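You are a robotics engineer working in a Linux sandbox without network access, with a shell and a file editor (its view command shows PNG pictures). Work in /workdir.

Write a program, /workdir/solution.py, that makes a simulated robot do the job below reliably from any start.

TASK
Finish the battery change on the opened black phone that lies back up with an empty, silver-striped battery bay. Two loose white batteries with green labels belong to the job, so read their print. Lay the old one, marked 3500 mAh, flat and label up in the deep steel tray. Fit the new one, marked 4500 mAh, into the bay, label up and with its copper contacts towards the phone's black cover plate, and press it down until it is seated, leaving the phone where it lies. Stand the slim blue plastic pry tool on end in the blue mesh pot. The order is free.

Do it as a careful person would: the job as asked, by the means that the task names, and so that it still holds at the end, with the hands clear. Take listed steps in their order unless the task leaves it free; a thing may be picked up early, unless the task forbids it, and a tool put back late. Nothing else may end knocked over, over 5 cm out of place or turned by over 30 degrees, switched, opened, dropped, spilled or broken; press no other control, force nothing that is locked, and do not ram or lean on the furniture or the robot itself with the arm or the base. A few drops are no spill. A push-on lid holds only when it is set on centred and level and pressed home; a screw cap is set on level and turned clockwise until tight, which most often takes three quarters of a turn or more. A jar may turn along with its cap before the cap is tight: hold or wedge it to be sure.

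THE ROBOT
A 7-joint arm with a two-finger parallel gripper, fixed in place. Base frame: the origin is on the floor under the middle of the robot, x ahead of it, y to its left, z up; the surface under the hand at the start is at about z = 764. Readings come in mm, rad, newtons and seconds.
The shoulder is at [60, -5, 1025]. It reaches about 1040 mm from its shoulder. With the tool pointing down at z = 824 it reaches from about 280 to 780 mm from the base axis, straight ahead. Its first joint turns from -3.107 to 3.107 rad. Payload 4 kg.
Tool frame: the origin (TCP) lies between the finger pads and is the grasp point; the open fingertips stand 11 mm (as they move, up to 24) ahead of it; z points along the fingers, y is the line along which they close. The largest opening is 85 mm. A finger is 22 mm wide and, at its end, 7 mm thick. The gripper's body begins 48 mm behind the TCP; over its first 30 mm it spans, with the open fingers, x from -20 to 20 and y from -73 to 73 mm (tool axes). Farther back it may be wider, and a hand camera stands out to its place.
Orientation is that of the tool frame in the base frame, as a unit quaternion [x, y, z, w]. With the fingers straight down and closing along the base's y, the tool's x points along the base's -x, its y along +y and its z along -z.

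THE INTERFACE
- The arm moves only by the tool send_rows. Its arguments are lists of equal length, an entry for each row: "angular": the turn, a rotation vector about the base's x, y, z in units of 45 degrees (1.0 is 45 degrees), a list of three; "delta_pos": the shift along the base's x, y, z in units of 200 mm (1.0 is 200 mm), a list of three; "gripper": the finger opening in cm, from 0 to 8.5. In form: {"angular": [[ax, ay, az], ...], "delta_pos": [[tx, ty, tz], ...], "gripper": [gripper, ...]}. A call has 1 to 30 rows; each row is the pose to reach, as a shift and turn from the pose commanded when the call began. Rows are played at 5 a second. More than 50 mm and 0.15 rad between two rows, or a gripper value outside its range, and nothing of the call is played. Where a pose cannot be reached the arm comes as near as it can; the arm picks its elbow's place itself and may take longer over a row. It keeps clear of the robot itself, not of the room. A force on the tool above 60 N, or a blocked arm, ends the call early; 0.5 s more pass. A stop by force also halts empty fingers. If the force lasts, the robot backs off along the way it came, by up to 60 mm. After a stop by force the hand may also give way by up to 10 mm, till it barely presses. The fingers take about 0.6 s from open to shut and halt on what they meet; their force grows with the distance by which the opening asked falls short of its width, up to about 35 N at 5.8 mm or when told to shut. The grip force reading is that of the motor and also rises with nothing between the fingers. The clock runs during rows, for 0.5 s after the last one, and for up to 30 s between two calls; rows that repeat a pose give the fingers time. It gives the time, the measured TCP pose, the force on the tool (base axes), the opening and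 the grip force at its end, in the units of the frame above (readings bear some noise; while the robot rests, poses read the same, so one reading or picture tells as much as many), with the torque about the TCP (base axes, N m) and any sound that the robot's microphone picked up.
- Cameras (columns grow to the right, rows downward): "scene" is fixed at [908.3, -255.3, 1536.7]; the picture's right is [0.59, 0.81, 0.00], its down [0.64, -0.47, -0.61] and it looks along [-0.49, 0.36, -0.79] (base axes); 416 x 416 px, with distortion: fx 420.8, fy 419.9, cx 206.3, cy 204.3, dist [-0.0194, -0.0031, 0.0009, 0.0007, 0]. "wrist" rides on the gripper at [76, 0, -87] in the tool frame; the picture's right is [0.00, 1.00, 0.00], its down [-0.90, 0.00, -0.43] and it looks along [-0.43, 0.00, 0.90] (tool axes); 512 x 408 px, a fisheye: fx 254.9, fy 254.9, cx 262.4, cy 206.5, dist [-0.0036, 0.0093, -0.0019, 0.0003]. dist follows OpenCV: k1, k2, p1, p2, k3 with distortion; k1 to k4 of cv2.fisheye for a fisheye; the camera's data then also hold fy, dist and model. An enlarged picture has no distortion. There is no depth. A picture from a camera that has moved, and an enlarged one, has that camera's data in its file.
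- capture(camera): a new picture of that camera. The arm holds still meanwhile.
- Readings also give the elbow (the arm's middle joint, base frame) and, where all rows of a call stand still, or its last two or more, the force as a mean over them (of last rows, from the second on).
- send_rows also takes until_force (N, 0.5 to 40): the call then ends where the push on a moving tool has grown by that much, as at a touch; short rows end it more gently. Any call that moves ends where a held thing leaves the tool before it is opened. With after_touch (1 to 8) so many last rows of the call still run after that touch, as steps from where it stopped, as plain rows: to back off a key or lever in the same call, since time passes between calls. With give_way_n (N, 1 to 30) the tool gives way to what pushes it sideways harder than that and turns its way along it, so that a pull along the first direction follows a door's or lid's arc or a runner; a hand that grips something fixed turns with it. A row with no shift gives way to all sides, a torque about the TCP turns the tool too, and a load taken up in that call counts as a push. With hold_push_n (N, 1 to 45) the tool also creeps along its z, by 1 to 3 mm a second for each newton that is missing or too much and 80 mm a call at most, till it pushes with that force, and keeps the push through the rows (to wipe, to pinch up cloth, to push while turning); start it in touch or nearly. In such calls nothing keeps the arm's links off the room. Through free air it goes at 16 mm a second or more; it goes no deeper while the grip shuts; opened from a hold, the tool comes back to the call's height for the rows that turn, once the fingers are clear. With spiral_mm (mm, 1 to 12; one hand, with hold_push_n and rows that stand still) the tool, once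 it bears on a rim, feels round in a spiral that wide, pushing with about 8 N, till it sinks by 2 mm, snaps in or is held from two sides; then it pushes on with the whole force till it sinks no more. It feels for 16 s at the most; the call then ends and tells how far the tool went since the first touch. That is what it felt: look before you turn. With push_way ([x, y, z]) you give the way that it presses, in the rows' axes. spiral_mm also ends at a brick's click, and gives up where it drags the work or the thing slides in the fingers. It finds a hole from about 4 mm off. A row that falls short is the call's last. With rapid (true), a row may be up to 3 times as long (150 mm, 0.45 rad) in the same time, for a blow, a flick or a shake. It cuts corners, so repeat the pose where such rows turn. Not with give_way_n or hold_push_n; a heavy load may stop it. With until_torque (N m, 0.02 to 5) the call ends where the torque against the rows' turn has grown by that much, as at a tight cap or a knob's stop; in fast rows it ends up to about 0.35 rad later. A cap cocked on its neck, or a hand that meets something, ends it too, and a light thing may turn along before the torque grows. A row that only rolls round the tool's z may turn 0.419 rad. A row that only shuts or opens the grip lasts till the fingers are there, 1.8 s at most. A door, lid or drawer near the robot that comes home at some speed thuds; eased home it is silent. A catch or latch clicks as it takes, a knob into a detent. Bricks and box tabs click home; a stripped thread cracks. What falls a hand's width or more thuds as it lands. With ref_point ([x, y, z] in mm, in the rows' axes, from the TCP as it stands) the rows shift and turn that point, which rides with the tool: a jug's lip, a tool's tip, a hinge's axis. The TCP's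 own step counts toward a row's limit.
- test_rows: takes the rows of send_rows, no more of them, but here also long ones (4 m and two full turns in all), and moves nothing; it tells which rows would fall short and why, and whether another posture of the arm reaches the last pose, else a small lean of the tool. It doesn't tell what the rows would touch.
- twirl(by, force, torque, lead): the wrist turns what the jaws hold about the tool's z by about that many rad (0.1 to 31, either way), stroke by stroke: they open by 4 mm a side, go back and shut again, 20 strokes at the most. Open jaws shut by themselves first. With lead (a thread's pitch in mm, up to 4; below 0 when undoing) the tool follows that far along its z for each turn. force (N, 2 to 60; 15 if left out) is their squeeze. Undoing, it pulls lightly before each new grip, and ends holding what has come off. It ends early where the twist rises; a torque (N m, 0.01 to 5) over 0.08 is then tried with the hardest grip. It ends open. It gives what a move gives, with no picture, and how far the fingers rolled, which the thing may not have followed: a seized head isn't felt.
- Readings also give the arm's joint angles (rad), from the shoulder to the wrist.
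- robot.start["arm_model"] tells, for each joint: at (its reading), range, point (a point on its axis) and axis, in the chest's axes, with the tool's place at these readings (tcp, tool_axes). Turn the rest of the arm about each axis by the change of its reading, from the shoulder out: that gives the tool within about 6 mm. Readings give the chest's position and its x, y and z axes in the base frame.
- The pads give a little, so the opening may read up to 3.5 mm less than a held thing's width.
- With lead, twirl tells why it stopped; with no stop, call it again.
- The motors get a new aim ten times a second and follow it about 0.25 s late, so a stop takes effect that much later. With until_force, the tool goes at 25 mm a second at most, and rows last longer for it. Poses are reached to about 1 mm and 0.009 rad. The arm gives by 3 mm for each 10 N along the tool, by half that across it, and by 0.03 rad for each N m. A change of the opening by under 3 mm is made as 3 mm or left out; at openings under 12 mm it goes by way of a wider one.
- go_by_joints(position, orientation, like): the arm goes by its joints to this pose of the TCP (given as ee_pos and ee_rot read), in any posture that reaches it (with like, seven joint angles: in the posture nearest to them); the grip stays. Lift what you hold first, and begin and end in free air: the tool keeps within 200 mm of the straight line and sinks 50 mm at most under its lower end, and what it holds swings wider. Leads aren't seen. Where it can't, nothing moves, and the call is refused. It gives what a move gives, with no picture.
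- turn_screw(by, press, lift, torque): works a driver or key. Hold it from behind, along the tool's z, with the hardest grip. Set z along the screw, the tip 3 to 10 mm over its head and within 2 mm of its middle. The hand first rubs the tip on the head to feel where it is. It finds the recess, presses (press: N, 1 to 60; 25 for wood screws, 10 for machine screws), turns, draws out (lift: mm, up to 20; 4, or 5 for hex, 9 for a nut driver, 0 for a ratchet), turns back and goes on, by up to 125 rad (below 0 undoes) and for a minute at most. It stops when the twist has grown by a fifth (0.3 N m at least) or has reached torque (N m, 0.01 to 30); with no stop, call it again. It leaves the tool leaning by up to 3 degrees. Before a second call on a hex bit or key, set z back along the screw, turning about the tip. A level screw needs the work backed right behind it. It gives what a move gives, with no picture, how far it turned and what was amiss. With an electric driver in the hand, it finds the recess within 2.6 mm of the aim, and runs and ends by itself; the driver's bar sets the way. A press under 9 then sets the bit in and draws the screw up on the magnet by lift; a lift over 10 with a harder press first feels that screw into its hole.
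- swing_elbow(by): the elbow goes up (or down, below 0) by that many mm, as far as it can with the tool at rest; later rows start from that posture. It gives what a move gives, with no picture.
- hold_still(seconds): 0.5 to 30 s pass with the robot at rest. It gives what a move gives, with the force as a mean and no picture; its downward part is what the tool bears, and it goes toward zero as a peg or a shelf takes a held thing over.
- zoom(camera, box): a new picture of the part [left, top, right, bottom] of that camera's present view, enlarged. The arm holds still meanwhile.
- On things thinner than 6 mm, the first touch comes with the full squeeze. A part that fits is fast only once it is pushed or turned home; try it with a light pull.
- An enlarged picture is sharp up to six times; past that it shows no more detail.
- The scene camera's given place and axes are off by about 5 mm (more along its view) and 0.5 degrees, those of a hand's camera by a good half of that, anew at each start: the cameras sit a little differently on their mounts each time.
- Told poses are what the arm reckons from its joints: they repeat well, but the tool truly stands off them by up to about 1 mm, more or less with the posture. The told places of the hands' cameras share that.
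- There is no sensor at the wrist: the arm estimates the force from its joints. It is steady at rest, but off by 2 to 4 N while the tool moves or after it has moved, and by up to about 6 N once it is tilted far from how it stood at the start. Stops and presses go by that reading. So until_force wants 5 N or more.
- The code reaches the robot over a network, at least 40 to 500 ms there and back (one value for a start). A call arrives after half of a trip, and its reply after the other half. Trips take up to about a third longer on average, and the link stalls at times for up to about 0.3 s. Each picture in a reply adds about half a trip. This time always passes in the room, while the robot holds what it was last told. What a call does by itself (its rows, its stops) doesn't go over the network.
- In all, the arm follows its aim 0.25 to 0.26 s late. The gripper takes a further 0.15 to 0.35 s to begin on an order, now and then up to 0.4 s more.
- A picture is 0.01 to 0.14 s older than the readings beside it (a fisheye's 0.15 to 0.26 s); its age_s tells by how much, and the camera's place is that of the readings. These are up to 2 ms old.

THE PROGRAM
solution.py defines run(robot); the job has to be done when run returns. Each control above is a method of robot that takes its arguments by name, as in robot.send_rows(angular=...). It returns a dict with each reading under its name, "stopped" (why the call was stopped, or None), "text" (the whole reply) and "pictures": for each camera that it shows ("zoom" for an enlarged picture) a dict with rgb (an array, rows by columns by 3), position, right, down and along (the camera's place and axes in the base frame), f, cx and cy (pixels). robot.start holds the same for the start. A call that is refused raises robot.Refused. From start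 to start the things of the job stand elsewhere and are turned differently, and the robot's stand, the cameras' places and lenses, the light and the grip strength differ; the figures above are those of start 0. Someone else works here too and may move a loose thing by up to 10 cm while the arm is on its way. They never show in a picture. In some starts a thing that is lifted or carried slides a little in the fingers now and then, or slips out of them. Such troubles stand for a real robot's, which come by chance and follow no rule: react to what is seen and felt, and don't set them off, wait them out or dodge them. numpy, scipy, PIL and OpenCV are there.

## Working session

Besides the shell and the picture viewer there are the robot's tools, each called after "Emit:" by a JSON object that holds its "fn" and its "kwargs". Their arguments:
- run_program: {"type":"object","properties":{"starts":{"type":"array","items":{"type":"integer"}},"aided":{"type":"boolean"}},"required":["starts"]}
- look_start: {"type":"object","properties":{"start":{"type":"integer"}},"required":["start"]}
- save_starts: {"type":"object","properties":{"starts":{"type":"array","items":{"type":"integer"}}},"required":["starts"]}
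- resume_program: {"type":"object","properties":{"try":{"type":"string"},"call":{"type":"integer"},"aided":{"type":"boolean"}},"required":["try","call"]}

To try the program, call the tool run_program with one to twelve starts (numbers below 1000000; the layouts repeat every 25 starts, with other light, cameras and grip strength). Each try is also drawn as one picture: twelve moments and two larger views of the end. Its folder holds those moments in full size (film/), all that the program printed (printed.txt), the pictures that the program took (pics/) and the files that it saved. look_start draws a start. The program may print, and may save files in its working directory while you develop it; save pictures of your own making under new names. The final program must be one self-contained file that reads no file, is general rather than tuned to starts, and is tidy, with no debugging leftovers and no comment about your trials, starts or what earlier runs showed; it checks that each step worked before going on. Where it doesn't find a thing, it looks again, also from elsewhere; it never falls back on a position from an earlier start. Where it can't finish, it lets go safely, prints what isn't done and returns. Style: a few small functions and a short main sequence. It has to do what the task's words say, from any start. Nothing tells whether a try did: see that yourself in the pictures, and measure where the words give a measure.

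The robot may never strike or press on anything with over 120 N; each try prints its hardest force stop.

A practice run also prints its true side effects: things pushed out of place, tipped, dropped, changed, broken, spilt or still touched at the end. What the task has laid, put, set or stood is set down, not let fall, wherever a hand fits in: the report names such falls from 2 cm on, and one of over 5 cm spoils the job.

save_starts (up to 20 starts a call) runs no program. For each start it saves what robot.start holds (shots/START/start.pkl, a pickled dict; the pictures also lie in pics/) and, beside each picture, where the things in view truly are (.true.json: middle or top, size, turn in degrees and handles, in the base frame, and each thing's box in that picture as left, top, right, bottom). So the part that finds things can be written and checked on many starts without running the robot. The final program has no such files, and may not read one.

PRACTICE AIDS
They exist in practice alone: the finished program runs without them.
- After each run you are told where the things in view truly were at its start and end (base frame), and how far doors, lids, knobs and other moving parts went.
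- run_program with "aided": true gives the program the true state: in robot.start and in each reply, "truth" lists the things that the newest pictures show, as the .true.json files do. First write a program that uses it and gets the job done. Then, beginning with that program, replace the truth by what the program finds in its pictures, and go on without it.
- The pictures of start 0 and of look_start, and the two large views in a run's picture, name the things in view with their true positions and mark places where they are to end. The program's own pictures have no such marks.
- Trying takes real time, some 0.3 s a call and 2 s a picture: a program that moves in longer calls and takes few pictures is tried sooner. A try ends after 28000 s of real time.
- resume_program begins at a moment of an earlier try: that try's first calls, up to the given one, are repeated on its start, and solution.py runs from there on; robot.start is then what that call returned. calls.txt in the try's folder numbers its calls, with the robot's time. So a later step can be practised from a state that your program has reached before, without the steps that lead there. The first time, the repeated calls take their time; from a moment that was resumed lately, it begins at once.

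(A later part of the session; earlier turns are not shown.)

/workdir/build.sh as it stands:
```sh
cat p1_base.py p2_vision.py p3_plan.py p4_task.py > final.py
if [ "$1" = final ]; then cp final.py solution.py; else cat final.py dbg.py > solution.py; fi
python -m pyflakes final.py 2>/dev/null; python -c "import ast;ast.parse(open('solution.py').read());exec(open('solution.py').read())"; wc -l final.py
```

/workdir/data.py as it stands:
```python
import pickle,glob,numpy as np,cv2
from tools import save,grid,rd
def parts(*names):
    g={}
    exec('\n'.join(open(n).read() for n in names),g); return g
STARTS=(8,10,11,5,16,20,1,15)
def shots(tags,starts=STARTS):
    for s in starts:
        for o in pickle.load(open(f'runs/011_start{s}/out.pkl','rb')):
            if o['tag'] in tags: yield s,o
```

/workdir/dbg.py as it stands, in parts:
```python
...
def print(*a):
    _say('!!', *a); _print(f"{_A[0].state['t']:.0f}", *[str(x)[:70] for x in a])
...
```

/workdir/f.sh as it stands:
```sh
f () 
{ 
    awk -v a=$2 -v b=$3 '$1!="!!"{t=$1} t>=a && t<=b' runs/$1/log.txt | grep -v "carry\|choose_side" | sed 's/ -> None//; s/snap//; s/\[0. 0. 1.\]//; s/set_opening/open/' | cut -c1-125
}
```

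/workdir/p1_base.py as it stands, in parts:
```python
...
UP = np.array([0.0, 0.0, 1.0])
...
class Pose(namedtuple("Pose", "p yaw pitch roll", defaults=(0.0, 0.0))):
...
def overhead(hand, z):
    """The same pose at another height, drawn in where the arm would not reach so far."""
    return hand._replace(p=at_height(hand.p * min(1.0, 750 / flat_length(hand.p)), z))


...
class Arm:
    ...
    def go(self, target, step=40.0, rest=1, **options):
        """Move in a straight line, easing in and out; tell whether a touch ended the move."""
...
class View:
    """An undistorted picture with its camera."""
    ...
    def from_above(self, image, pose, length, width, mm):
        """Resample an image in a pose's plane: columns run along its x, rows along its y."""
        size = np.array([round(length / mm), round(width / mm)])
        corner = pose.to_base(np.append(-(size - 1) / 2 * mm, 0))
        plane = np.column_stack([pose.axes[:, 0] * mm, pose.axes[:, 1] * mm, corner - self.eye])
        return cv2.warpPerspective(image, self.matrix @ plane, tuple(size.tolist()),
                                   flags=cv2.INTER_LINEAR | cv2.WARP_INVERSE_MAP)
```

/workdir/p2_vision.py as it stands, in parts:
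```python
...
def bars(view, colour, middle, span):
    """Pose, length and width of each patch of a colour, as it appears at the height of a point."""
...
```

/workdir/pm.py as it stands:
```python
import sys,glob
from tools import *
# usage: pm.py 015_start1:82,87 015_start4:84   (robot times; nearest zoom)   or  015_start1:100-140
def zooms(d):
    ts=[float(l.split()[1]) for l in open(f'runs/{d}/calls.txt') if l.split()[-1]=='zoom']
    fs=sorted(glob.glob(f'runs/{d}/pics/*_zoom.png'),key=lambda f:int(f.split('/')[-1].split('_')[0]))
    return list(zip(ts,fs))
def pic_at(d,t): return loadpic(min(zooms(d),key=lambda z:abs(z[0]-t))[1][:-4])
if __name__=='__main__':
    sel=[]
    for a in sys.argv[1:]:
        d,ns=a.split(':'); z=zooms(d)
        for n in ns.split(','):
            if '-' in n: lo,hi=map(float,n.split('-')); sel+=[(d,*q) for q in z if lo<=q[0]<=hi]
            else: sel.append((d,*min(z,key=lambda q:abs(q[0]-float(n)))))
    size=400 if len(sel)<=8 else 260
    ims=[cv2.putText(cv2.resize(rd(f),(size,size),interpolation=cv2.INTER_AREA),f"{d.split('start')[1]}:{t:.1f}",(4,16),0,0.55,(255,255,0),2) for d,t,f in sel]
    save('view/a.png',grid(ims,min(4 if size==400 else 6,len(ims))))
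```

Emit:
{"fn": "run_program", "kwargs": {"starts": [20,10,8,11,16,21]}}

```text
start 20: the program ran to its end; ended at 450 s after 279 calls; force stops 0; side effects: none; picture: runs/019_start20/film.png
truly, at the start (base frame, mm): old 3500 mAh battery middle [650.0, 227.0, 766.0], turned -45.0 degrees; inside of the steel wash tray top [474.0, 168.0, 767.0], turned 93.0 degrees; smartphone middle [620.0, 55.0, 770.0], turned 54.0 degrees; pry tool middle [705.0, -60.0, 770.0], turned -31.0 degrees; blue tool pot top [764.0, -113.0, 767.0], turned -45.0 degrees; perforated silicone pad middle [457.0, 427.0, 863.0], turned -45.0 degrees; long usb lead middle [288.0, 523.0, 836.0]; phone back cover middle [330.0, 304.0, 767.0], turned -45.0 degrees; flat usb-a plug of the hanging lead middle [419.0, 655.0, 977.0], turned -45.0 degrees; screen separator middle [502.0, 468.0, 814.0], turned -45.0 degrees; usb plug middle [503.0, 323.0, 767.0], turned -57.0 degrees; earbud case lid middle [534.0, 344.0, 779.0], turned to -0.0 degrees (shut 0.0, open 100.0); separator cord middle [537.0, 517.0, 836.0]; wristwatch middle [535.0, 628.0, 1031.0], turned -45.0 degrees; usb charger middle [444.0, 679.0, 977.0], turned -45.0 degrees; earbud case middle [534.0, 344.0, 767.0], turned -45.0 degrees
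truly, at the end (base frame, mm): old 3500 mAh battery middle [479.0, 169.0, 770.0], turned 92.0 degrees; inside of the steel wash tray top [478.0, 169.0, 767.0], turned 92.0 degrees; smartphone middle [620.0, 55.0, 770.0], turned 54.0 degrees; pry tool middle [777.0, -127.0, 811.0], turned 45.0 degrees; blue tool pot top [764.0, -113.0, 767.0], turned -45.0 degrees; mesh tool pot middle [764.0, -113.0, 808.0], turned -45.0 degrees; small work mat top [693.0, 37.0, 767.0], turned -45.0 degrees; new 4500 mAh battery middle [635.0, 44.0, 772.0], turned 54.0 degrees; board shield middle [580.0, 83.0, 773.0], turned 54.0 degrees; bent tweezers middle [905.0, -34.0, 765.0], turned -36.0 degrees; display frame middle [916.0, -141.0, 767.0], turned -32.0 degrees; bent tweezer leg middle [911.0, -35.0, 765.0], turned to -0.0 degrees (shut 0.0, open 5.0); thick usb plug middle [906.0, -205.0, 774.0], turned 25.0 degrees; shallow bench drawer middle [619.0, 143.0, 707.0], slid to 0.0 (shut 0.0, open 270.0); crumpled tissue middle [952.0, 18.0, 773.0], its own corners [[914.0, 14.0, 764.0], [958.0, -15.0, 765.0], [992.0, 22.0, 772.0], [949.0, 53.0, 768.0]], 86% lying open; steel wash tray middle [478.0, 169.0, 779.0], turned 92.0 degrees
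truly, parts that move: earbud case lid turns from 0 (shut) to 100 (open) degrees: -0 at the start, -0 to -0 on the way, -0 at the end; vacuum button slides from 0 (shut) to 2 (open) mm: -0 at the start, -0 to -0 on the way, -0 at the end; shallow bench drawer slides from 0 (shut) to 270 (open) mm: 0 at the start, 0 to 0 on the way, 0 at the end; heat button slides from 0 (shut) to 2 (open) mm: -0 at the start, -0 to -0 on the way, -0 at the end; white phone power key slides from 0 (shut) to 0 (open) mm: -0 at the start, -0 to -0 on the way, -0 at the end; white phone charging port slides from 0 (shut) to 0 (open) mm: 0 at the start, 0 to 0 on the way, 0 at the end; bent tweezer leg turns from 0 (shut) to 5 (open) degrees: -0 at the start, -0 to -0 on the way, -0 at the end; earbud case charging port slides from 0 (shut) to 0 (open) mm: 0 at the start, 0 to 0 on the way, 0 at the end
56 trouble: stopped in row 6: the held thing left the tool
90 trouble: stopped in row 5: the held thing left the tool
189 trouble: stopped in row 15: the held thing left the tool
221 trouble: stopped in row 12: the held thing left the tool
295 trouble: stopped in row 9: the held thing left the tool
449 all done

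start 10: the program ran to its end; ended at 434 s after 209 calls; force stops 0; side effects: none; picture: runs/019_start10/film.png
truly, at the start (base frame, mm): old 3500 mAh battery middle [438.0, 297.0, 766.0], turned -45.0 degrees; inside of the steel wash tray top [283.0, 269.0, 767.0], turned 45.0 degrees; smartphone middle [452.0, 156.0, 770.0], turned -45.0 degrees; pry tool middle [495.0, 25.0, 770.0], turned 146.0 degrees; blue tool pot top [552.0, -42.0, 767.0], turned -45.0 degrees; spare parts box middle [557.0, 433.0, 1024.0], turned -44.0 degrees; spare parts box middle [560.0, 436.0, 997.0], turned -44.0 degrees; spare parts box middle [560.0, 436.0, 970.0], turned -45.0 degrees; spare parts box middle [624.0, 368.0, 1024.0], turned -45.0 degrees; spare parts box middle [627.0, 370.0, 997.0], turned -46.0 degrees; spare parts box middle [487.0, 506.0, 1021.0], turned -44.0 degrees; spare parts box middle [626.0, 371.0, 970.0], turned -45.0 degrees; spare parts box middle [495.0, 502.0, 970.0], turned -44.0 degrees; spare parts box middle [488.0, 509.0, 996.0], turned -45.0 degrees; jar lid middle [450.0, 470.0, 847.0], turned -45.0 degrees; spare parts box middle [695.0, 302.0, 970.0], turned -45.0 degrees
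truly, at the end (base frame, mm): old 3500 mAh battery middle [283.0, 268.0, 770.0], turned 45.0 degrees; inside of the steel wash tray top [282.0, 269.0, 767.0], turned 45.0 degrees; smartphone middle [453.0, 155.0, 770.0], turned -45.0 degrees; pry tool middle [569.0, -35.0, 811.0], turned -60.0 degrees; blue tool pot top [552.0, -42.0, 767.0], turned -45.0 degrees; mesh tool pot middle [552.0, -42.0, 808.0], turned -45.0 degrees; small work mat top [481.0, 108.0, 767.0], turned -45.0 degrees; new 4500 mAh battery middle [440.0, 143.0, 772.0], turned -45.0 degrees; board shield middle [487.0, 190.0, 773.0], turned -45.0 degrees; display frame middle [704.0, -70.0, 767.0], turned -32.0 degrees; bent tweezers middle [693.0, 37.0, 765.0], turned -36.0 degrees; thick usb plug middle [694.0, -134.0, 774.0], turned 25.0 degrees; bent tweezer leg middle [699.0, 36.0, 765.0], turned to -0.0 degrees (shut 0.0, open 5.0); shallow bench drawer middle [407.0, 213.0, 707.0], slid to 0.0 (shut 0.0, open 270.0); crumpled tissue middle [740.0, 89.0, 773.0], its own corners [[702.0, 84.0, 764.0], [746.0, 56.0, 765.0], [780.0, 93.0, 772.0], [736.0, 123.0, 768.0]], 86% lying open; rubber sheet middle [770.0, -113.0, 762.0], turned -45.0 degrees
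truly, parts that move: bent tweezer leg turns from 0 (shut) to 5 (open) degrees: -0 at the start, -0 to -0 on the way, -0 at the end; earbud case lid turns from 0 (shut) to 100 (open) degrees: -0 at the start, -0 to -0 on the way, -0 at the end; vacuum button slides from 0 (shut) to 2 (open) mm: -0 at the start, -0 to -0 on the way, -0 at the end; shallow bench drawer slides from 0 (shut) to 270 (open) mm: 0 at the start, 0 to 0 on the way, 0 at the end; white phone charging port slides from 0 (shut) to 0 (open) mm: 0 at the start, 0 to 0 on the way, 0 at the end; white phone power key slides from 0 (shut) to 0 (open) mm: -0 at the start, -0 to -0 on the way, -0 at the end; heat button slides from 0 (shut) to 2 (open) mm: -0 at the start, -0 to -0 on the way, -0 at the end
166 trouble: stopped in row 8: the held thing left the tool
186 trouble: old is not where it was
229 trouble: stopped in row 4: the held thing left the tool
431 all done

start 8: the program ran to its end; ended at 198 s after 134 calls; force stops 0; side effects: none; picture: runs/019_start8/film.png
truly, at the start (base frame, mm): old 3500 mAh battery middle [651.0, 368.0, 766.0], turned -45.0 degrees; inside of the steel wash tray top [513.0, 298.0, 767.0], turned 131.0 degrees; smartphone middle [648.0, 202.0, 770.0], turned 50.0 degrees; pry tool middle [672.0, 74.0, 770.0], turned 61.0 degrees; blue tool pot top [764.0, 28.0, 767.0], turned -45.0 degrees; board shield middle [610.0, 234.0, 773.0], turned 50.0 degrees; steel wash tray middle [513.0, 298.0, 779.0], turned 131.0 degrees; small work mat top [693.0, 178.0, 767.0], turned -45.0 degrees; mesh tool pot middle [764.0, 28.0, 808.0], turned -45.0 degrees
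truly, at the end (base frame, mm): old 3500 mAh battery middle [512.0, 298.0, 770.0], turned 131.0 degrees; inside of the steel wash tray top [513.0, 298.0, 767.0], turned 131.0 degrees; smartphone middle [648.0, 202.0, 770.0], turned 50.0 degrees; pry tool middle [778.0, 43.0, 811.0], turned -45.0 degrees; blue tool pot top [764.0, 28.0, 767.0], turned -45.0 degrees; mesh tool pot middle [764.0, 28.0, 808.0], turned -45.0 degrees; white phone charging port middle [707.0, 152.0, 771.0], slid to 0.0 (shut 0.0, open 0.0); small work mat top [693.0, 179.0, 767.0], turned -45.0 degrees; new 4500 mAh battery middle [662.0, 191.0, 772.0], turned 50.0 degrees; board shield middle [611.0, 234.0, 773.0], turned 50.0 degrees; display frame middle [916.0, 0.0, 767.0], turned -32.0 degrees; thick usb plug middle [906.0, -64.0, 774.0], turned 25.0 degrees; bent tweezers middle [905.0, 107.0, 765.0], turned -36.0 degrees; bent tweezer leg middle [911.0, 107.0, 765.0], turned to -0.0 degrees (shut 0.0, open 5.0); shallow bench drawer middle [619.0, 284.0, 707.0], slid to 0.0 (shut 0.0, open 270.0); steel wash tray middle [513.0, 298.0, 779.0], turned 131.0 degrees
truly, parts that move: heat button slides from 0 (shut) to 2 (open) mm: -0 at the start, -0 to -0 on the way, -0 at the end; vacuum button slides from 0 (shut) to 2 (open) mm: -0 at the start, -0 to -0 on the way, -0 at the end; sixty degree key slides from 0 (shut) to 2 (open) mm: -0 at the start, -0 to -0 on the way, -0 at the end; shallow bench drawer slides from 0 (shut) to 270 (open) mm: 0 at the start, 0 to 0 on the way, 0 at the end; earbud case lid turns from 0 (shut) to 100 (open) degrees: -0 at the start, -0 to -0 on the way, -0 at the end; white phone power key slides from 0 (shut) to 0 (open) mm: -0 at the start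, -0 to -0 on the way, -0 at the end; white phone charging port slides from 0 (shut) to 0 (open) mm: 0 at the start, 0 to 0 on the way, 0 at the end; bent tweezer leg turns from 0 (shut) to 5 (open) degrees: -0 at the start, -0 to -0 on the way, -0 at the end
197 all done

start 11: the program ran to its end; ended at 299 s after 172 calls; force stops 0; side effects: none; picture: runs/019_start11/film.png
truly, at the start (base frame, mm): old 3500 mAh battery middle [650.0, 227.0, 766.0], turned -45.0 degrees; inside of the steel wash tray top [483.0, 168.0, 767.0], turned -122.0 degrees; smartphone middle [687.0, 103.0, 770.0], turned -50.0 degrees; pry tool middle [699.0, -43.0, 770.0], turned 5.0 degrees; blue tool pot top [755.0, -124.0, 767.0], turned 136.0 degrees; steel wash tray middle [483.0, 168.0, 779.0], turned -122.0 degrees; small work mat top [693.0, 37.0, 767.0], turned -45.0 degrees; board shield middle [724.0, 134.0, 773.0], turned -50.0 degrees; shallow bench drawer middle [619.0, 143.0, 707.0], slid to 0.0 (shut 0.0, open 270.0); new 4500 mAh battery middle [782.0, 54.0, 769.0], turned -45.0 degrees; mesh tool pot middle [755.0, -124.0, 808.0], turned 136.0 degrees; heat button middle [433.0, 322.0, 819.0], slid to -0.0 (shut 0.0, open 2.0); vacuum button middle [434.0, 321.0, 792.0], slid to -0.0 (shut 0.0, open 2.0); usb plug middle [503.0, 323.0, 767.0], turned -57.0 degrees; earbud case lid middle [534.0, 344.0, 779.0], turned to -0.0 degrees (shut 0.0, open 100.0); sixty degree key middle [408.0, 348.0, 817.0], slid to -0.0 (shut 0.0, open 2.0)
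truly, at the end (base frame, mm): old 3500 mAh battery middle [483.0, 168.0, 770.0], turned 58.0 degrees; inside of the steel wash tray top [483.0, 168.0, 767.0], turned -122.0 degrees; smartphone middle [687.0, 103.0, 770.0], turned -50.0 degrees; pry tool middle [770.0, -138.0, 811.0], turned 46.0 degrees; blue tool pot top [755.0, -124.0, 767.0], turned 136.0 degrees; mesh tool pot middle [755.0, -124.0, 808.0], turned 136.0 degrees; small work mat top [694.0, 37.0, 767.0], turned -45.0 degrees; new 4500 mAh battery middle [673.0, 91.0, 772.0], turned -49.0 degrees; board shield middle [724.0, 134.0, 773.0], turned -50.0 degrees; display frame middle [916.0, -141.0, 767.0], turned -32.0 degrees; bent tweezers middle [905.0, -34.0, 765.0], turned -36.0 degrees; thick usb plug middle [906.0, -205.0, 774.0], turned 25.0 degrees; bent tweezer leg middle [911.0, -35.0, 765.0], turned to -0.0 degrees (shut 0.0, open 5.0); shallow bench drawer middle [619.0, 143.0, 707.0], slid to 0.0 (shut 0.0, open 270.0); crumpled tissue middle [952.0, 18.0, 773.0], its own corners [[914.0, 14.0, 764.0], [958.0, -15.0, 765.0], [992.0, 22.0, 772.0], [949.0, 53.0, 768.0]], 86% lying open; steel wash tray middle [483.0, 168.0, 779.0], turned -122.0 degrees
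truly, parts that move: shallow bench drawer slides from 0 (shut) to 270 (open) mm: 0 at the start, 0 to 0 on the way, 0 at the end; heat button slides from 0 (shut) to 2 (open) mm: -0 at the start, -0 to -0 on the way, -0 at the end; vacuum button slides from 0 (shut) to 2 (open) mm: -0 at the start, -0 to -0 on the way, -0 at the end; earbud case lid turns from 0 (shut) to 100 (open) degrees: -0 at the start, -0 to -0 on the way, -0 at the end; sixty degree key slides from 0 (shut) to 2 (open) mm: -0 at the start, -0 to -0 on the way, -0 at the end; ninety degree key slides from 0 (shut) to 2 (open) mm: -0 at the start, -0 to -0 on the way, -0 at the end; white phone power key slides from 0 (shut) to 0 (open) mm: -0 at the start, -0 to -0 on the way, -0 at the end; white phone charging port slides from 0 (shut) to 0 (open) mm: 0 at the start, 0 to 0 on the way, 0 at the end
172 trouble: pry is not where it was
298 all done

start 16: the program ran to its end; ended at 208 s after 124 calls; force stops 0; side effects: none; picture: runs/019_start16/film.png
truly, at the start (base frame, mm): old 3500 mAh battery middle [580.0, 227.0, 766.0], turned -45.0 degrees; inside of the steel wash tray top [414.0, 174.0, 767.0], turned -9.0 degrees; smartphone middle [611.0, 91.0, 770.0], turned 125.0 degrees; pry tool middle [674.0, 2.0, 770.0], turned 43.0 degrees; blue tool pot top [693.0, -113.0, 767.0], turned -45.0 degrees; perforated silicone pad middle [386.0, 427.0, 863.0], turned -45.0 degrees; earbud case lid middle [464.0, 344.0, 779.0], turned to -0.0 degrees (shut 0.0, open 100.0); screen separator middle [432.0, 468.0, 814.0], turned -45.0 degrees; usb plug middle [432.0, 323.0, 767.0], turned -57.0 degrees; phone back cover middle [259.0, 304.0, 767.0], turned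 -45.0 degrees; earbud case middle [464.0, 344.0, 767.0], turned -45.0 degrees; spare parts box middle [628.0, 435.0, 1021.0], turned -44.0 degrees; separator cord middle [466.0, 517.0, 836.0]; spare parts box middle [629.0, 439.0, 996.0], turned -45.0 degrees; spare parts box middle [636.0, 432.0, 970.0], turned -44.0 degrees; jar lid middle [591.0, 399.0, 847.0], turned -45.0 degrees
truly, at the end (base frame, mm): old 3500 mAh battery middle [418.0, 170.0, 770.0], turned -10.0 degrees; inside of the steel wash tray top [414.0, 174.0, 767.0], turned -9.0 degrees; smartphone middle [611.0, 91.0, 770.0], turned 125.0 degrees; pry tool middle [708.0, -98.0, 811.0], turned -45.0 degrees; blue tool pot top [693.0, -113.0, 767.0], turned -45.0 degrees; mesh tool pot middle [693.0, -113.0, 808.0], turned -45.0 degrees; small work mat top [622.0, 37.0, 767.0], turned -45.0 degrees; board shield middle [571.0, 63.0, 773.0], turned 125.0 degrees; new 4500 mAh battery middle [626.0, 101.0, 772.0], turned 124.0 degrees; bent tweezers middle [834.0, -34.0, 765.0], turned -36.0 degrees; display frame middle [845.0, -141.0, 767.0], turned -32.0 degrees; bent tweezer leg middle [841.0, -35.0, 765.0], turned to -0.0 degrees (shut 0.0, open 5.0); thick usb plug middle [835.0, -205.0, 774.0], turned 25.0 degrees; shallow bench drawer middle [548.0, 143.0, 707.0], slid to 0.0 (shut 0.0, open 270.0); crumpled tissue middle [881.0, 18.0, 773.0], its own corners [[843.0, 14.0, 764.0], [887.0, -15.0, 765.0], [921.0, 22.0, 772.0], [878.0, 53.0, 768.0]], 86% lying open; steel wash tray middle [414.0, 174.0, 779.0], turned -9.0 degrees
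truly, parts that move: earbud case lid turns from 0 (shut) to 100 (open) degrees: -0 at the start, -0 to -0 on the way, -0 at the end; heat button slides from 0 (shut) to 2 (open) mm: -0 at the start, -0 to -0 on the way, -0 at the end; shallow bench drawer slides from 0 (shut) to 270 (open) mm: 0 at the start, 0 to 0 on the way, 0 at the end; white phone power key slides from 0 (shut) to 0 (open) mm: -0 at the start, -0 to -0 on the way, -0 at the end; white phone charging port slides from 0 (shut) to 0 (open) mm: 0 at the start, 0 to 0 on the way, 0 at the end; bent tweezer leg turns from 0 (shut) to 5 (open) degrees: -0 at the start, -0 to -0 on the way, -0 at the end; vacuum button slides from 0 (shut) to 2 (open) mm: -0 at the start, -0 to -0 on the way, -0 at the end; ninety degree key slides from 0 (shut) to 2 (open) mm: -0 at the start, -0 to -0 on the way, -0 at the end
206 all done

start 21: the program ran to its end; ended at 214 s after 129 calls; force stops 0; side effects: none; picture: runs/019_start21/film.png
truly, at the start (base frame, mm): old 3500 mAh battery middle [615.0, 262.0, 766.0], turned -45.0 degrees; inside of the steel wash tray top [438.0, 204.0, 767.0], turned -126.0 degrees; smartphone middle [596.0, 100.0, 770.0], turned -135.0 degrees; pry tool middle [674.0, 144.0, 770.0], turned -169.0 degrees; mesh tool pot middle [728.0, -78.0, 808.0], turned -45.0 degrees; board shield middle [631.0, 65.0, 773.0], turned -135.0 degrees; small work mat top [658.0, 72.0, 767.0], turned -45.0 degrees; new 4500 mAh battery middle [747.0, 89.0, 769.0], turned -45.0 degrees; steel wash tray middle [438.0, 204.0, 779.0], turned -126.0 degrees; shallow bench drawer middle [584.0, 178.0, 707.0], slid to 0.0 (shut 0.0, open 270.0); thick usb plug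 middle [871.0, -170.0, 774.0], turned 25.0 degrees; bent tweezers middle [870.0, 1.0, 765.0], turned -36.0 degrees; display frame middle [881.0, -106.0, 767.0], turned -32.0 degrees; bent tweezer leg middle [876.0, 0.0, 765.0], turned to -0.0 degrees (shut 0.0, open 5.0)
truly, at the end (base frame, mm): old 3500 mAh battery middle [439.0, 205.0, 770.0], turned 55.0 degrees; inside of the steel wash tray top [438.0, 204.0, 767.0], turned -126.0 degrees; smartphone middle [596.0, 100.0, 770.0], turned -135.0 degrees; pry tool middle [743.0, -93.0, 811.0], turned -135.0 degrees; blue tool pot top [728.0, -78.0, 767.0], turned -45.0 degrees; mesh tool pot middle [728.0, -78.0, 808.0], turned -45.0 degrees; board shield middle [631.0, 65.0, 773.0], turned -135.0 degrees; small work mat top [658.0, 72.0, 767.0], turned -45.0 degrees; new 4500 mAh battery middle [584.0, 113.0, 772.0], turned -135.0 degrees; bent tweezers middle [870.0, 1.0, 765.0], turned -36.0 degrees; display frame middle [881.0, -106.0, 767.0], turned -32.0 degrees; bent tweezer leg middle [876.0, 0.0, 765.0], turned to -0.0 degrees (shut 0.0, open 5.0); thick usb plug middle [871.0, -170.0, 774.0], turned 25.0 degrees; shallow bench drawer middle [584.0, 178.0, 707.0], slid to 0.0 (shut 0.0, open 270.0); crumpled tissue middle [916.0, 53.0, 773.0], its own corners [[879.0, 49.0, 764.0], [923.0, 20.0, 765.0], [957.0, 57.0, 772.0], [913.0, 88.0, 768.0]], 86% lying open; steel wash tray middle [438.0, 204.0, 779.0], turned -126.0 degrees
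truly, parts that move: shallow bench drawer slides from 0 (shut) to 270 (open) mm: 0 at the start, 0 to 0 on the way, 0 at the end; bent tweezer leg turns from 0 (shut) to 5 (open) degrees: -0 at the start, -0 to -0 on the way, -0 at the end; vacuum button slides from 0 (shut) to 2 (open) mm: -0 at the start, -0 to -0 on the way, -0 at the end; heat button slides from 0 (shut) to 2 (open) mm: -0 at the start, -0 to -0 on the way, -0 at the end; earbud case lid turns from 0 (shut) to 100 (open) degrees: -0 at the start, -0 to -0 on the way, -0 at the end; white phone charging port slides from 0 (shut) to 0 (open) mm: 0 at the start, 0 to 0 on the way, 0 at the end; white phone power key slides from 0 (shut) to 0 (open) mm: -0 at the start, -0 to -0 on the way, -0 at the end; ninety degree key slides from 0 (shut) to 2 (open) mm: -0 at the start, -0 to -0 on the way, -0 at the end
213 all done
```

```bash
cd /workdir
source f.sh; f 019_start20 160 330; echo; f 019_start10 165 260; echo; f 019_start11 158 200
```

```text
168 confirm old -> [650.8 226.5 766.6] 45.1 -0.2 -0.1 
176 touch 22  -> True hand [650.8 226.3 780.5] -135.0 0.0 0.0 w 68.8 F [-1.1  0.4  1.3] 
179 open 51.50000000000001 hand [651.5 226.8 783.3] -134.8 0.4 0.0 w 60.0 F [ 0.1 -0.2  6.2] 
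183 measure in hand [  0.3  -0.1 -16.9] -180.0 0.2 0.1 w 60.0
!! trouble: stopped in row 15: the held thing left the tool
194 locate old -> [542.6 187.8 790.3] 132.4 -17.2 20.2 
194 choose_grip old 3 -> [548.2 188.1 801.6] 132.4 -17.2 20.2 open 68 
202 confirm old -> [543.  187.6 787.2] 132.7 -17.8 19.9 
209 touch 17 [0.4 0.  0.9] -> False hand [548.  188.  799.4] 132.5 -17.7 20.1 w 69.2 F [1.6 0.1 4.9] 
212 open 51.50000000000001 hand [549.3 186.9 802. ] 132.4 -17.6 20.1 w 60.0 F [ 2.3 -1.9  8.9] 
216 measure in hand [ -3.   -0.8 -16.4] 0.1 0.6 -0.6 w 60.0
!! trouble: stopped in row 12: the held thing left the tool
225 locate old -> [493.6 178.9 787.5] 85.4 -3.8 -26.0 
225 choose_grip old 3 
225 choose_grip old 1.5 -> [515.5 175.7 809. ] -7.5 -37.9 4.8 open 83 
225 free_place old [515.5 175.7 809. ] -7.5 -37.9 4.8 open 83 -> [635.6 200.9 780.7] -30.0 -12.0 0.0 
234 confirm old -> [492.8 178.  784.1] 90.1 -1.6 -26.6 
241 touch 17 [-0.4 -0.   0.9] -> False hand [515.4 177.4 805.4] -1.3 -38.5 2.3 w 83.6 F [-2.   0.2  5.1] 
245 open 67.50000000000001 hand [515.5 177.7 804.9] -1.1 -38.5 2.2 w 76.4 F [-1.7 -0.7  5.4] 
249 measure in hand [-27.3  -1.8  -0.1] 92.4 -0.1 25.1 w 76.4
255 measure in hand [-27.6  -1.4  -0.9] 91.6 -0.0 23.0 w 76.0
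259 touch 30 -> True hand [636.  200.8 780.7] -29.2 -10.0 -0.4 w 76.0 F [1.4 0.  2.2] 
260 open 83.00000000000001 hand [636.  200.8 780.6] -29.2 -10.0 -0.4 w 82.8 F [2.1 0.2 1.7] 
267 locate old -> [611.2 214.1 770.8] 62.2 0.1 0.5 
267 choose_grip old 3 -> [611.2 214.1 783.3] -117.8 0.0 0.0 open 68 
276 confirm old -> [611.  214.4 766.2] 62.2 -0.2 -0.1 
283 touch 22  -> True hand [611.1 214.6 780.8] -117.7 -0.1 -0.2 w 68.8 F [ 0.1 -0.8  2.8] 
286 open 51.50000000000001 hand [612.3 215.4 783.3] -117.7 0.0 0.0 w 60.0 F [-0.4 -1.   8.2] 
290 measure in hand [  0.6  -0.2 -16.8] -179.9 -0.2 -0.2 w 60.0
!! trouble: stopped in row 9: the held thing left the tool
300 locate old -> [554.5 194.2 787.5] 109.1 -7.8 24.6 
300 choose_grip old 3 -> [560.  194.4 798.8] -70.9 7.8 -24.6 open 68 
307 confirm old -> [554.  193.9 783.9] 109.1 -8.0 24.2 
315 touch 17 [0.4 0.  0.9] -> True hand [560.2 194.  796.2] -70.9 8.2 -23.5 w 69.2 F [ 0.7 -0.1  2. ] 
318 open 51.50000000000001 hand [560.6 192.9 799.4] -70.9 7.8 -23.9 w 60.4 F [ 0.4 -2.1 10.1] 
322 measure in hand [ -0.7   0.3 -16.7] 179.4 -1.0 2.1 w 60.4
328 confirm tray -> [478.4 169.  792.1] 91.7 0.0 0.0 
330 measure in hand [ -0.7   0.1 -16.5] 179.4 -1.0 2.1 w 60.4

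171 locate old -> [377.1 283.2 787.4] 85.4 -0.3 42.2 
171 choose_grip old 3 
171 choose_grip old 1.5 -> [389.7 282.2 789. ] 175.6 -30.2 -0.4 open 83 
171 free_place old [389.7 282.2 789. ] 175.6 -30.2 -0.4 open 83 -> [432.1 286.2 780.7] 150.0 12.0 0.0 
!! trouble: old is not where it was
195 locate old -> [405.8 327.7 768.7] 78.1 -0.3 0.2 
195 choose_grip old 3 -> [405.8 327.7 781.2] -101.9 0.0 0.0 open 68 
206 confirm old -> [406.3 328.2 766.1] 78.0 -0.0 0.0 
216 touch 22  -> True hand [406.5 328.2 781.7] -102.2 0.4 -0.1 w 63.6 F [-2.4  1.5  0.9] 
219 open 51.50000000000001 hand [406.2 328.5 782.8] -102.3 0.3 -0.0 w 60.1 F [-2.2 -1.2  6.2] 
224 measure in hand [ -0.1   0.  -17.3] -179.5 0.3 0.2 w 60.1
!! trouble: stopped in row 4: the held thing left the tool
236 locate old -> [385.  319.  784.3] 90.7 13.3 13.2 
236 choose_grip old 3 -> [387.9 321.8 796.1] -89.3 -13.3 -13.2 open 68 
246 confirm old -> [385.2 318.9 781.3] 90.7 13.6 13.4 
256 touch 17 [0.2 0.2 0.9] -> False hand [387.3 320.7 790.7] -89.6 -13.6 -13.4 w 68.5 F [-2.6  1.5  0.1] 
260 open 51.50000000000001 hand [388.5 320.9 792. ] -89.7 -13.5 -13.1 w 60.1 F [-0.9  2.1  1.3] 

158 locate pry -> [698.9 -41.3 773. ] 95.2 0.0 0.0 
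158 choose_grip pry 7 
158 choose_grip pry 3.5 -> [698.9 -41.3 791.2] 95.2 0.0 0.0 open 15 
158 free_place pry [698.9 -41.3 791.2] 95.2 0.0 0.0 open 15 -> [691.6  -0.9 791.2] 45.0 0.0 0.0 
!! trouble: pry is not where it was
178 locate pot -> [ 754.  -122.9  850.2] 46.4 -0.0 0.0 
181 locate pot -> [ 754.1 -123.   850.1] 46.5 -0.0 0.0 
184 locate pry -> [698.8 -40.9 773. ] 95.2 0.0 0.0 
184 choose_grip pry 7 
184 choose_grip pry 3.5 -> [698.8 -40.9 791.2] -84.8 0.0 0.0 open 15 
184 free_place pry [698.8 -40.9 791.2] -84.8 0.0 0.0 open 15 -> [691.4  -0.6 791.2] -135.0 0.0 0.0 
197 confirm pry -> [699.2 -42.2 773. ] 95.3 0.0 0.0 
```

```bash
cd /workdir; awk '$2>176 && $2<192' runs/019_start20/calls.txt | tr '\n' ';'; grep -n "carry" runs/019_start20/log.txt | cut -c1-100; cat > t15.py <<'E'
import glob
for f in sorted(glob.glob('runs/01[5-9]*/log.txt')+glob.glob('runs/0[2-9]*/log.txt')):
    L=open(f).read().split('\n')
    for i,l in enumerate(L):
        if l.startswith('!! trouble:') and ('left the tool' in l or 'slipped' in l):
            prev=L[i-1].split(); nxt=[x for x in L[i+1:i+6] if ' locate ' in x]
            print(f[5:-8],l[12:30],'| after',prev[0],prev[1],'|',' '.join(nxt[0].split()[1:])[:60] if nxt else '')
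E
python t15.py
```

```text
105 177.0 s send_rows;106 179.4 s send_rows;107 179.5 s zoom;108 181.6 s send_rows;109 183.4 s send_rows;110 183.6 s zoom;111 185.4 s send_rows;112 189.1 s send_rows;113 190.8 s send_rows;28:123 carry [580.6  84.3 805.5] -35.8 0.4 0.6 -> None 
30:125 carry [633.7  44.4 802.4] -35.8 0.4 0.6 -> None 
64:255 carry [635.6 200.9 793.7] -30.0 -12.0 -0.0 -> None 
81:328 carry [479.3 167.9 824.8] 2.9 -1.1 2.1 -> None 
83:330 carry [478.9 168.1 822.7] 2.2 -1.1 2.1 -> None 
97:384 carry [644.8 264.4 807.4] -90.0 -24.0 10.0 -> None 
108:430 carry [ 763.2 -112.3  950.1] 134.8 51.4 -0.2 -> None 
110:432 carry [ 763.9 -112.8  951.1] 134.8 51.4 -0.2 -> None 
015_start1 stopped in row 6:  | after 114 measure | locate old -> [512.1 275.7 800.8] 48.2 12.2 -9.5
016_start1 stopped in row 6:  | after 114 measure | locate old -> [515.7 270.4 781.9] 48.3 25.3 -1.5
016_start10 stopped in row 6:  | after 73 confirm | locate new -> [444.1 148.4 776.4] 45.2 -3.9 -0.0
016_start3 stopped in row 9:  | after 150 measure | locate old -> [476.1 161.3 784. ] 44.1 -19.8 0.6
016_start5 stopped in row 6:  | after 136 set_opening | locate new -> [747.3 91.1 768.6] 46.3 -0.6 0.5
016_start5 stopped in row 5:  | after 221 measure | locate old -> [616.1 260.3 765.7] 46.2 -0.4 -0.4
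016_start5 stopped in row 11: | after 257 measure | locate old -> [496.8 209.5 784.6] 108.5 -5.6 -23.3
017_start10 stopped in row 4:  | after 75 set_opening | locate new -> [570.1 125.4 771.1] 45.7 -1.3 0.7
017_start10 stopped in row 8:  | after 196 measure | locate old -> [378.3 283.6 787.5] 82.9 -0.2 41.3
017_start10 stopped in row 7:  | after 509 measure | locate old -> [344.2 295.8 798.3] 106.7 -0.1 -0.0
017_start20 stopped in row 6:  | after 51 set_opening | locate new -> [780.7 54.3 772.9] 45.4 -0.9 0.6
017_start20 stopped in row 5:  | after 79 set_opening | locate new -> [780.4 54.9 773. ] 45.3 -1.1 0.5
017_start20 stopped in row 12: | after 174 measure | locate old -> [565.8 195.7 770.2] 112.9 0.0 -1.3
017_start20 stopped in row 10: | after 436 measure | locate pot -> [ 764. -113.6 850.1] 44.6 -0.0 0.0
019_start10 stopped in row 8:  | after 160 measure | locate old -> [377.1 283.2 787.4] 85.4 -0.3 42.2
019_start10 stopped in row 4:  | after 224 measure | locate old -> [385. 319. 784.3] 90.7 13.3 13.2
019_start20 stopped in row 6:  | after 52 set_opening | locate new -> [781.6 53.7 772.9] 45.2 -1.0 0.7
019_start20 stopped in row 5:  | after 87 measure | locate new -> [722.6 56. 777.7] 61.8 5.8 1.0
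019_start20 stopped in row 15: | after 183 measure | locate old -> [542.6 187.8 790.3] 132.4 -17.2 20.2
019_start20 stopped in row 12: | after 216 measure | locate old -> [493.6 178.9 787.5] 85.4 -3.8 -26.0
019_start20 stopped in row 9:  | after 290 measure | locate old -> [554.5 194.2 787.5] 109.1 -7.8 24.6
```

```bash
cd /workdir; cp solution.py keep_019.py; cat p1_base.py > solution.py; cat >> solution.py <<'E'

np.set_printoptions(suppress=True, precision=1)
def run(robot):
    arm = Arm.__new__(Arm); arm.robot, arm.state, arm.opening, arm.sounds = robot, robot.start, 51.5, ""
    print(arm.hand, arm.width)
    try:
        arm.go(overhead(arm.hand, 845), step=25, rest=2)
        print(arm.state['t'], arm.hand, arm.width)
        arm.go(Pose(np.array([474., 168, 845]), 2.0), step=25, rest=2)
    except Trouble as e:
        print(e)
    print(arm.state['text'])
E
```

```text
(no output)
```

Emit:
{"fn": "resume_program", "kwargs": {"try": "019_start20", "call": 109}}

```text
start 20: the program ran to its end; ended at 189 s after 2 calls; force stops 0; side effects: none; picture: runs/020_start20/film.png
truly, at the start (base frame, mm): old 3500 mAh battery middle [650.0, 227.0, 766.0], turned -45.0 degrees; inside of the steel wash tray top [474.0, 168.0, 767.0], turned 93.0 degrees; smartphone middle [620.0, 55.0, 770.0], turned 54.0 degrees; pry tool middle [705.0, -60.0, 770.0], turned -31.0 degrees; blue tool pot top [764.0, -113.0, 767.0], turned -45.0 degrees; perforated silicone pad middle [457.0, 427.0, 863.0], turned -45.0 degrees; long usb lead middle [288.0, 523.0, 836.0]; phone back cover middle [330.0, 304.0, 767.0], turned -45.0 degrees; flat usb-a plug of the hanging lead middle [419.0, 655.0, 977.0], turned -45.0 degrees; screen separator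 middle [502.0, 468.0, 814.0], turned -45.0 degrees; usb plug middle [503.0, 323.0, 767.0], turned -57.0 degrees; earbud case lid middle [534.0, 344.0, 779.0], turned to -0.0 degrees (shut 0.0, open 100.0); separator cord middle [537.0, 517.0, 836.0]; wristwatch middle [535.0, 628.0, 1031.0], turned -45.0 degrees; usb charger middle [444.0, 679.0, 977.0], turned -45.0 degrees; earbud case middle [534.0, 344.0, 767.0], turned -45.0 degrees
truly, at the end (base frame, mm): old 3500 mAh battery middle [547.0, 192.0, 785.0], turned 38.0 degrees; inside of the steel wash tray top [474.0, 168.0, 767.0], turned 93.0 degrees; smartphone middle [620.0, 55.0, 770.0], turned 54.0 degrees; pry tool middle [705.0, -60.0, 770.0], turned -31.0 degrees; blue tool pot top [764.0, -113.0, 767.0], turned -45.0 degrees; steel wash tray middle [474.0, 168.0, 779.0], turned 93.0 degrees; board shield middle [580.0, 83.0, 773.0], turned 54.0 degrees; sim tray middle [567.0, 66.0, 771.0], turned 144.0 degrees; white phone power key middle [626.0, 97.0, 771.0], slid to -0.0 (shut 0.0, open 0.0); tiny screw middle [581.0, 45.0, 773.0], turned 54.0 degrees; shallow bench drawer middle [619.0, 143.0, 707.0], slid to 0.0 (shut 0.0, open 270.0); earbud case lid middle [534.0, 344.0, 779.0], turned to -0.0 degrees (shut 0.0, open 100.0); vacuum button middle [434.0, 321.0, 792.0], slid to -0.0 (shut 0.0, open 2.0); earbud case middle [534.0, 344.0, 767.0], turned -45.0 degrees; new 4500 mAh battery middle [635.0, 44.0, 772.0], turned 54.0 degrees; small work mat top [693.0, 37.0, 767.0], turned -45.0 degrees
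truly, parts that move: earbud case lid turns from 0 (shut) to 100 (open) degrees: -0 at the start, -0 to -0 on the way, -0 at the end; shallow bench drawer slides from 0 (shut) to 270 (open) mm: 0 at the start, 0 to 0 on the way, 0 at the end; bent tweezer leg turns from 0 (shut) to 5 (open) degrees: -0 at the start, -0 to -0 on the way, -0 at the end; white phone power key slides from 0 (shut) to 0 (open) mm: -0 at the start, -0 to -0 on the way, -0 at the end; vacuum button slides from 0 (shut) to 2 (open) mm: -0 at the start, -0 to -0 on the way, -0 at the end
Pose(p=array([650.9, 226.6, 795.7]), yaw=np.float64(-134.9714100619149), pitch=np.float64(0.3174989328077689), roll=np.float64(0.13160545767740647)) 60.0
185.1 Pose(p=array([650.7, 227. , 844.9]), yaw=np.float64(-134.9714100619149), pitch=np.float64(0.3174989328077689), roll=np.float64(0.13160545767740647)) 60.0
stopped in row 14: the held thing left the tool
t: 188.5
ee_pos: [532.0, 187.6, 845.1]
ee_rot: [0.93, -0.368, 0.001, -0.002]
contact_force: [-0.3, -0.9, 0.9]
torque: [0.12, -0.1, -0.04]
gripper_width: 50.0
gripper_force: 0.1
joint angles: [0.67, 0.709, 0.483, 1.592, -0.387, 0.934, -0.808]
elbow: [280.0, 166.9, 1343.0]
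joints allow a turn about the tool's z of: [2.793, -5.061]
chest position: [-0.2, 0.0, 1024.6]
chest axes: [[1.0, 0.0, 0.0], [0.0, 1.0, 0.0], [0.0, 0.0, 1.0]]
stopped in row 14: the held thing left the tool; the commanded pose is now the measured one
```

```bash
cd /workdir; sh build.sh; python pm.py 019_start10:171,186,195,206 019_start11:158,172,184,197
```

```text
995 final.py
```

View /workdir/view/a.png

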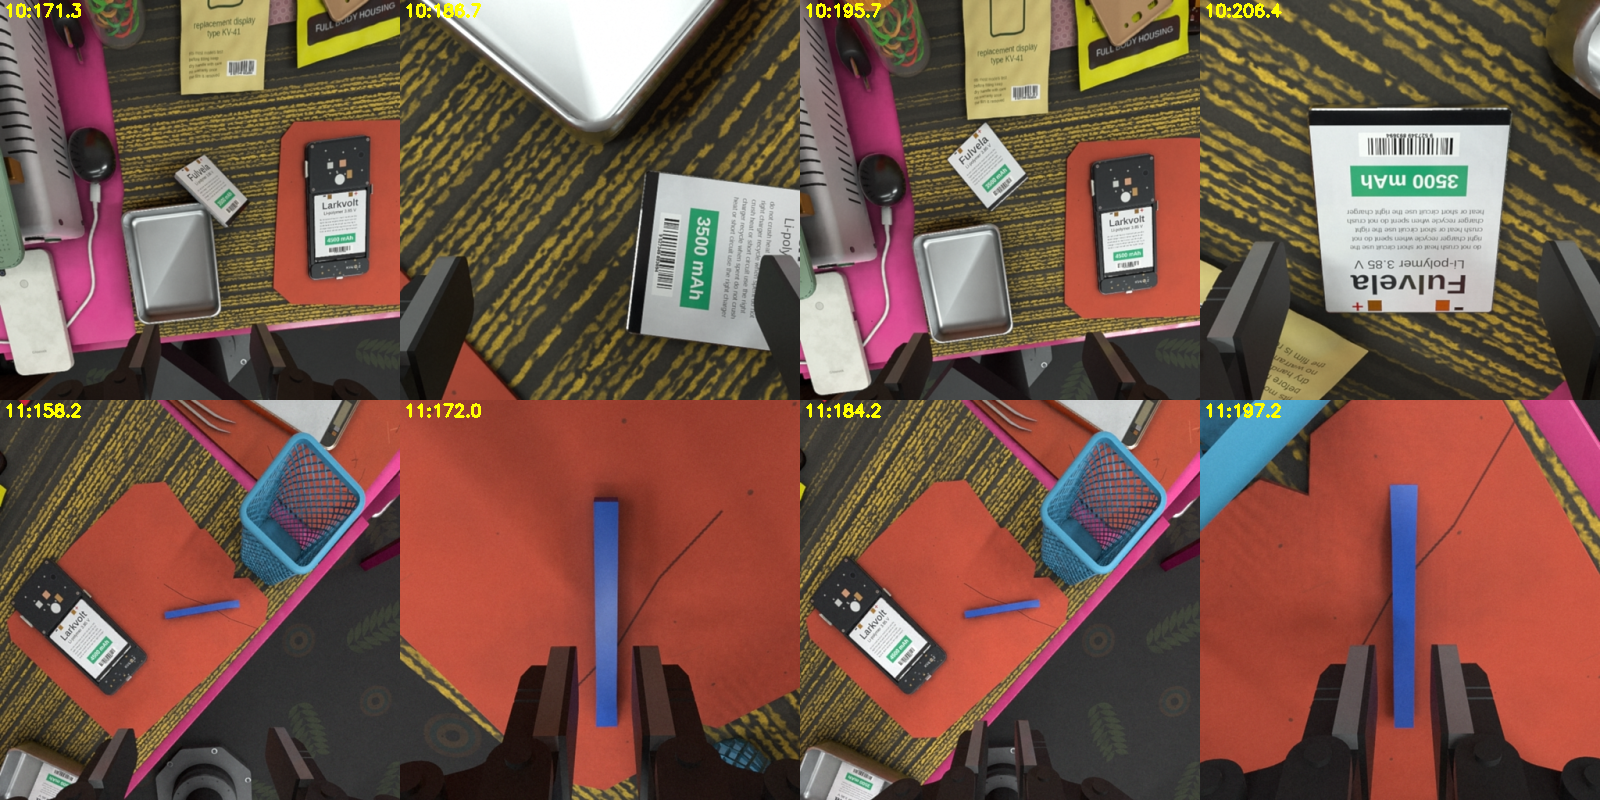

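```bash
cd /workdir; cat > t16.py <<'E'
from data import parts
from pm import *
g=parts('p1_base.py','p2_vision.py','p3_plan.py','p4_task.py'); globals().update(g)
import re
np.set_printoptions(suppress=True,precision=1)
for f in sorted(glob.glob('runs/01[5-9]*/log.txt')+glob.glob('runs/0[2-9]*/log.txt')):
    d=f[5:-8]; L=open(f).read().split('\n'); out=[]
    err=[l for l in L if ' calibrate ' in l]
    for i,l in enumerate(L):
        m=re.match(r'(\d+) (locate|confirm) pry -> \[(.*)\]',l)
        if m or (d=='019_start11' and 'pry is not' in l):
            t,p=(float(m[1]),np.array(m[3].split(),float)) if m else (172,np.array([698.9,-41.3,773]))
            v=View(pic_at(d,t))
            b=[(le,w) for po,le,w in bars(v,deep_blue,p-3*UP,120) if le>30]
            out.append((m[2][0] if m else 'X')+','.join(f"{le:.0f}x{w:.0f}" for le,w in b))
    print(d,*out)
E
python t16.py
```

```text
015_start1 l85x8 c87x8 l84x7 c86x8
015_start4 l84x7 c83x8 l85x7 c86x7
015_start6 l87x8 c90x8 l88x8 c90x8
016_start1
016_start10
016_start3
016_start5
017_start10 l83x7 c83x7 l84x7 c84x7
017_start20 l86x8 c88x8 l87x8 l87x8 c89x8 l86x8 c88x8
017_start5 l86x9 c87x8 l85x10 c84x8
019_start10 l83x7 c83x7 l83x7 c82x7
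019_start11 l86x8 X38x7,44x8 l86x8 c91x8 l86x7 c89x8
019_start16 l84x8 c84x8
019_start20 l86x8 c88x8 l89x11 c87x9
019_start21 l88x8 c90x8
019_start8 l85x8 c86x8
```

```bash
cd /workdir; cat > t17.py <<'E'
from data import parts
from pm import *
g=parts('p1_base.py','p2_vision.py','p3_plan.py','p4_task.py'); globals().update(g)
np.set_printoptions(suppress=True,precision=2,linewidth=200)
v=View(pic_at('019_start11',172))
im=v.from_above(cv2.GaussianBlur(v.rgb,(0,0),0.8),Pose(np.array([699,-42,770.]),95.2),100,4,2)
hsv=cv2.cvtColor(im,cv2.COLOR_RGB2HSV)
print(hsv[0,:,0].round()); print(hsv[0,:,1]); print(hsv[0,:,2].round())
import re
for f in sorted(glob.glob('runs/01[5-9]*/log.txt')+glob.glob('runs/0[2-9]*/log.txt')):
    d=f[5:-8]; L=open(f).read().split('\n'); out=[]
    for i,l in enumerate(L):
        m=re.match(r'(\d+) (locate|confirm) pry -> \[(.*)\] (\S+)',l)
        if m:
            t,p=float(m[1]),np.array(m[3].split(),float)
            v=View(pic_at(d,t))
            for po,le,w in bars(v,deep_blue,p-3*UP,120):
              if le>70:
                h=cv2.cvtColor(v.from_above(cv2.GaussianBlur(v.rgb,(0,0),0.8),po,76,2,1),cv2.COLOR_RGB2HSV)
                out.append(f"h{h[...,0].min():.0f}-{h[...,0].max():.0f} s{h[...,1].min():.2f}")
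    if out: print(d,' | '.join(out))
E
python t17.py
```

```text
[  8.   9.   8.   8. 270. 223. 222. 223. 223. 223. 223. 223. 223. 223. 223. 224. 224. 224. 224. 224. 224. 224. 224. 225. 225. 225. 225. 225. 225. 224. 225. 224. 225. 225. 225. 225. 224. 224. 224.
 223. 224. 224. 223. 223. 223. 222. 222. 350.   8.   9.]
[0.66 0.66 0.66 0.66 0.39 0.72 0.71 0.71 0.7  0.69 0.68 0.66 0.64 0.63 0.61 0.6  0.59 0.57 0.56 0.54 0.54 0.52 0.49 0.47 0.47 0.46 0.45 0.44 0.44 0.44 0.46 0.46 0.47 0.48 0.51 0.53 0.56 0.58 0.59
 0.61 0.62 0.64 0.66 0.68 0.69 0.7  0.7  0.59 0.69 0.67]
[186. 185. 184. 183. 136. 175. 171. 170. 165. 166. 163. 166. 168. 168. 172. 172. 175. 174. 176. 180. 180. 181. 180. 180. 180. 182. 183. 184. 184. 184. 184. 180. 179. 177. 172. 170. 169. 165. 163.
 160. 162. 156. 157. 151. 151. 147. 145.  70. 112. 133.]
015_start1 h222-226 s0.50 | h220-223 s0.56 | h221-223 s0.68 | h220-223 s0.69
015_start4 h221-224 s0.48 | h220-225 s0.45 | h222-224 s0.54 | h220-224 s0.58
015_start6 h222-224 s0.71 | h221-224 s0.66 | h222-224 s0.65 | h222-224 s0.65
017_start10 h221-223 s0.67 | h220-223 s0.62 | h222-223 s0.52 | h221-223 s0.56
017_start20 h223-225 s0.52 | h223-224 s0.54 | h223-225 s0.56 | h223-225 s0.56 | h222-224 s0.60 | h223-224 s0.74 | h223-224 s0.73
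017_start5 h222-225 s0.60 | h221-224 s0.65 | h223-225 s0.66 | h222-224 s0.71
019_start10 h221-223 s0.67 | h220-223 s0.61 | h221-223 s0.67 | h221-223 s0.68
019_start11 h222-224 s0.60 | h222-224 s0.60 | h221-224 s0.64 | h222-224 s0.54 | h222-224 s0.56
019_start16 h220-224 s0.69 | h220-223 s0.68
019_start20 h223-224 s0.52 | h223-224 s0.54 | h223-224 s0.60 | h223-225 s0.57
019_start21 h222-223 s0.71 | h221-224 s0.68
019_start8 h222-223 s0.71 | h220-223 s0.70
```

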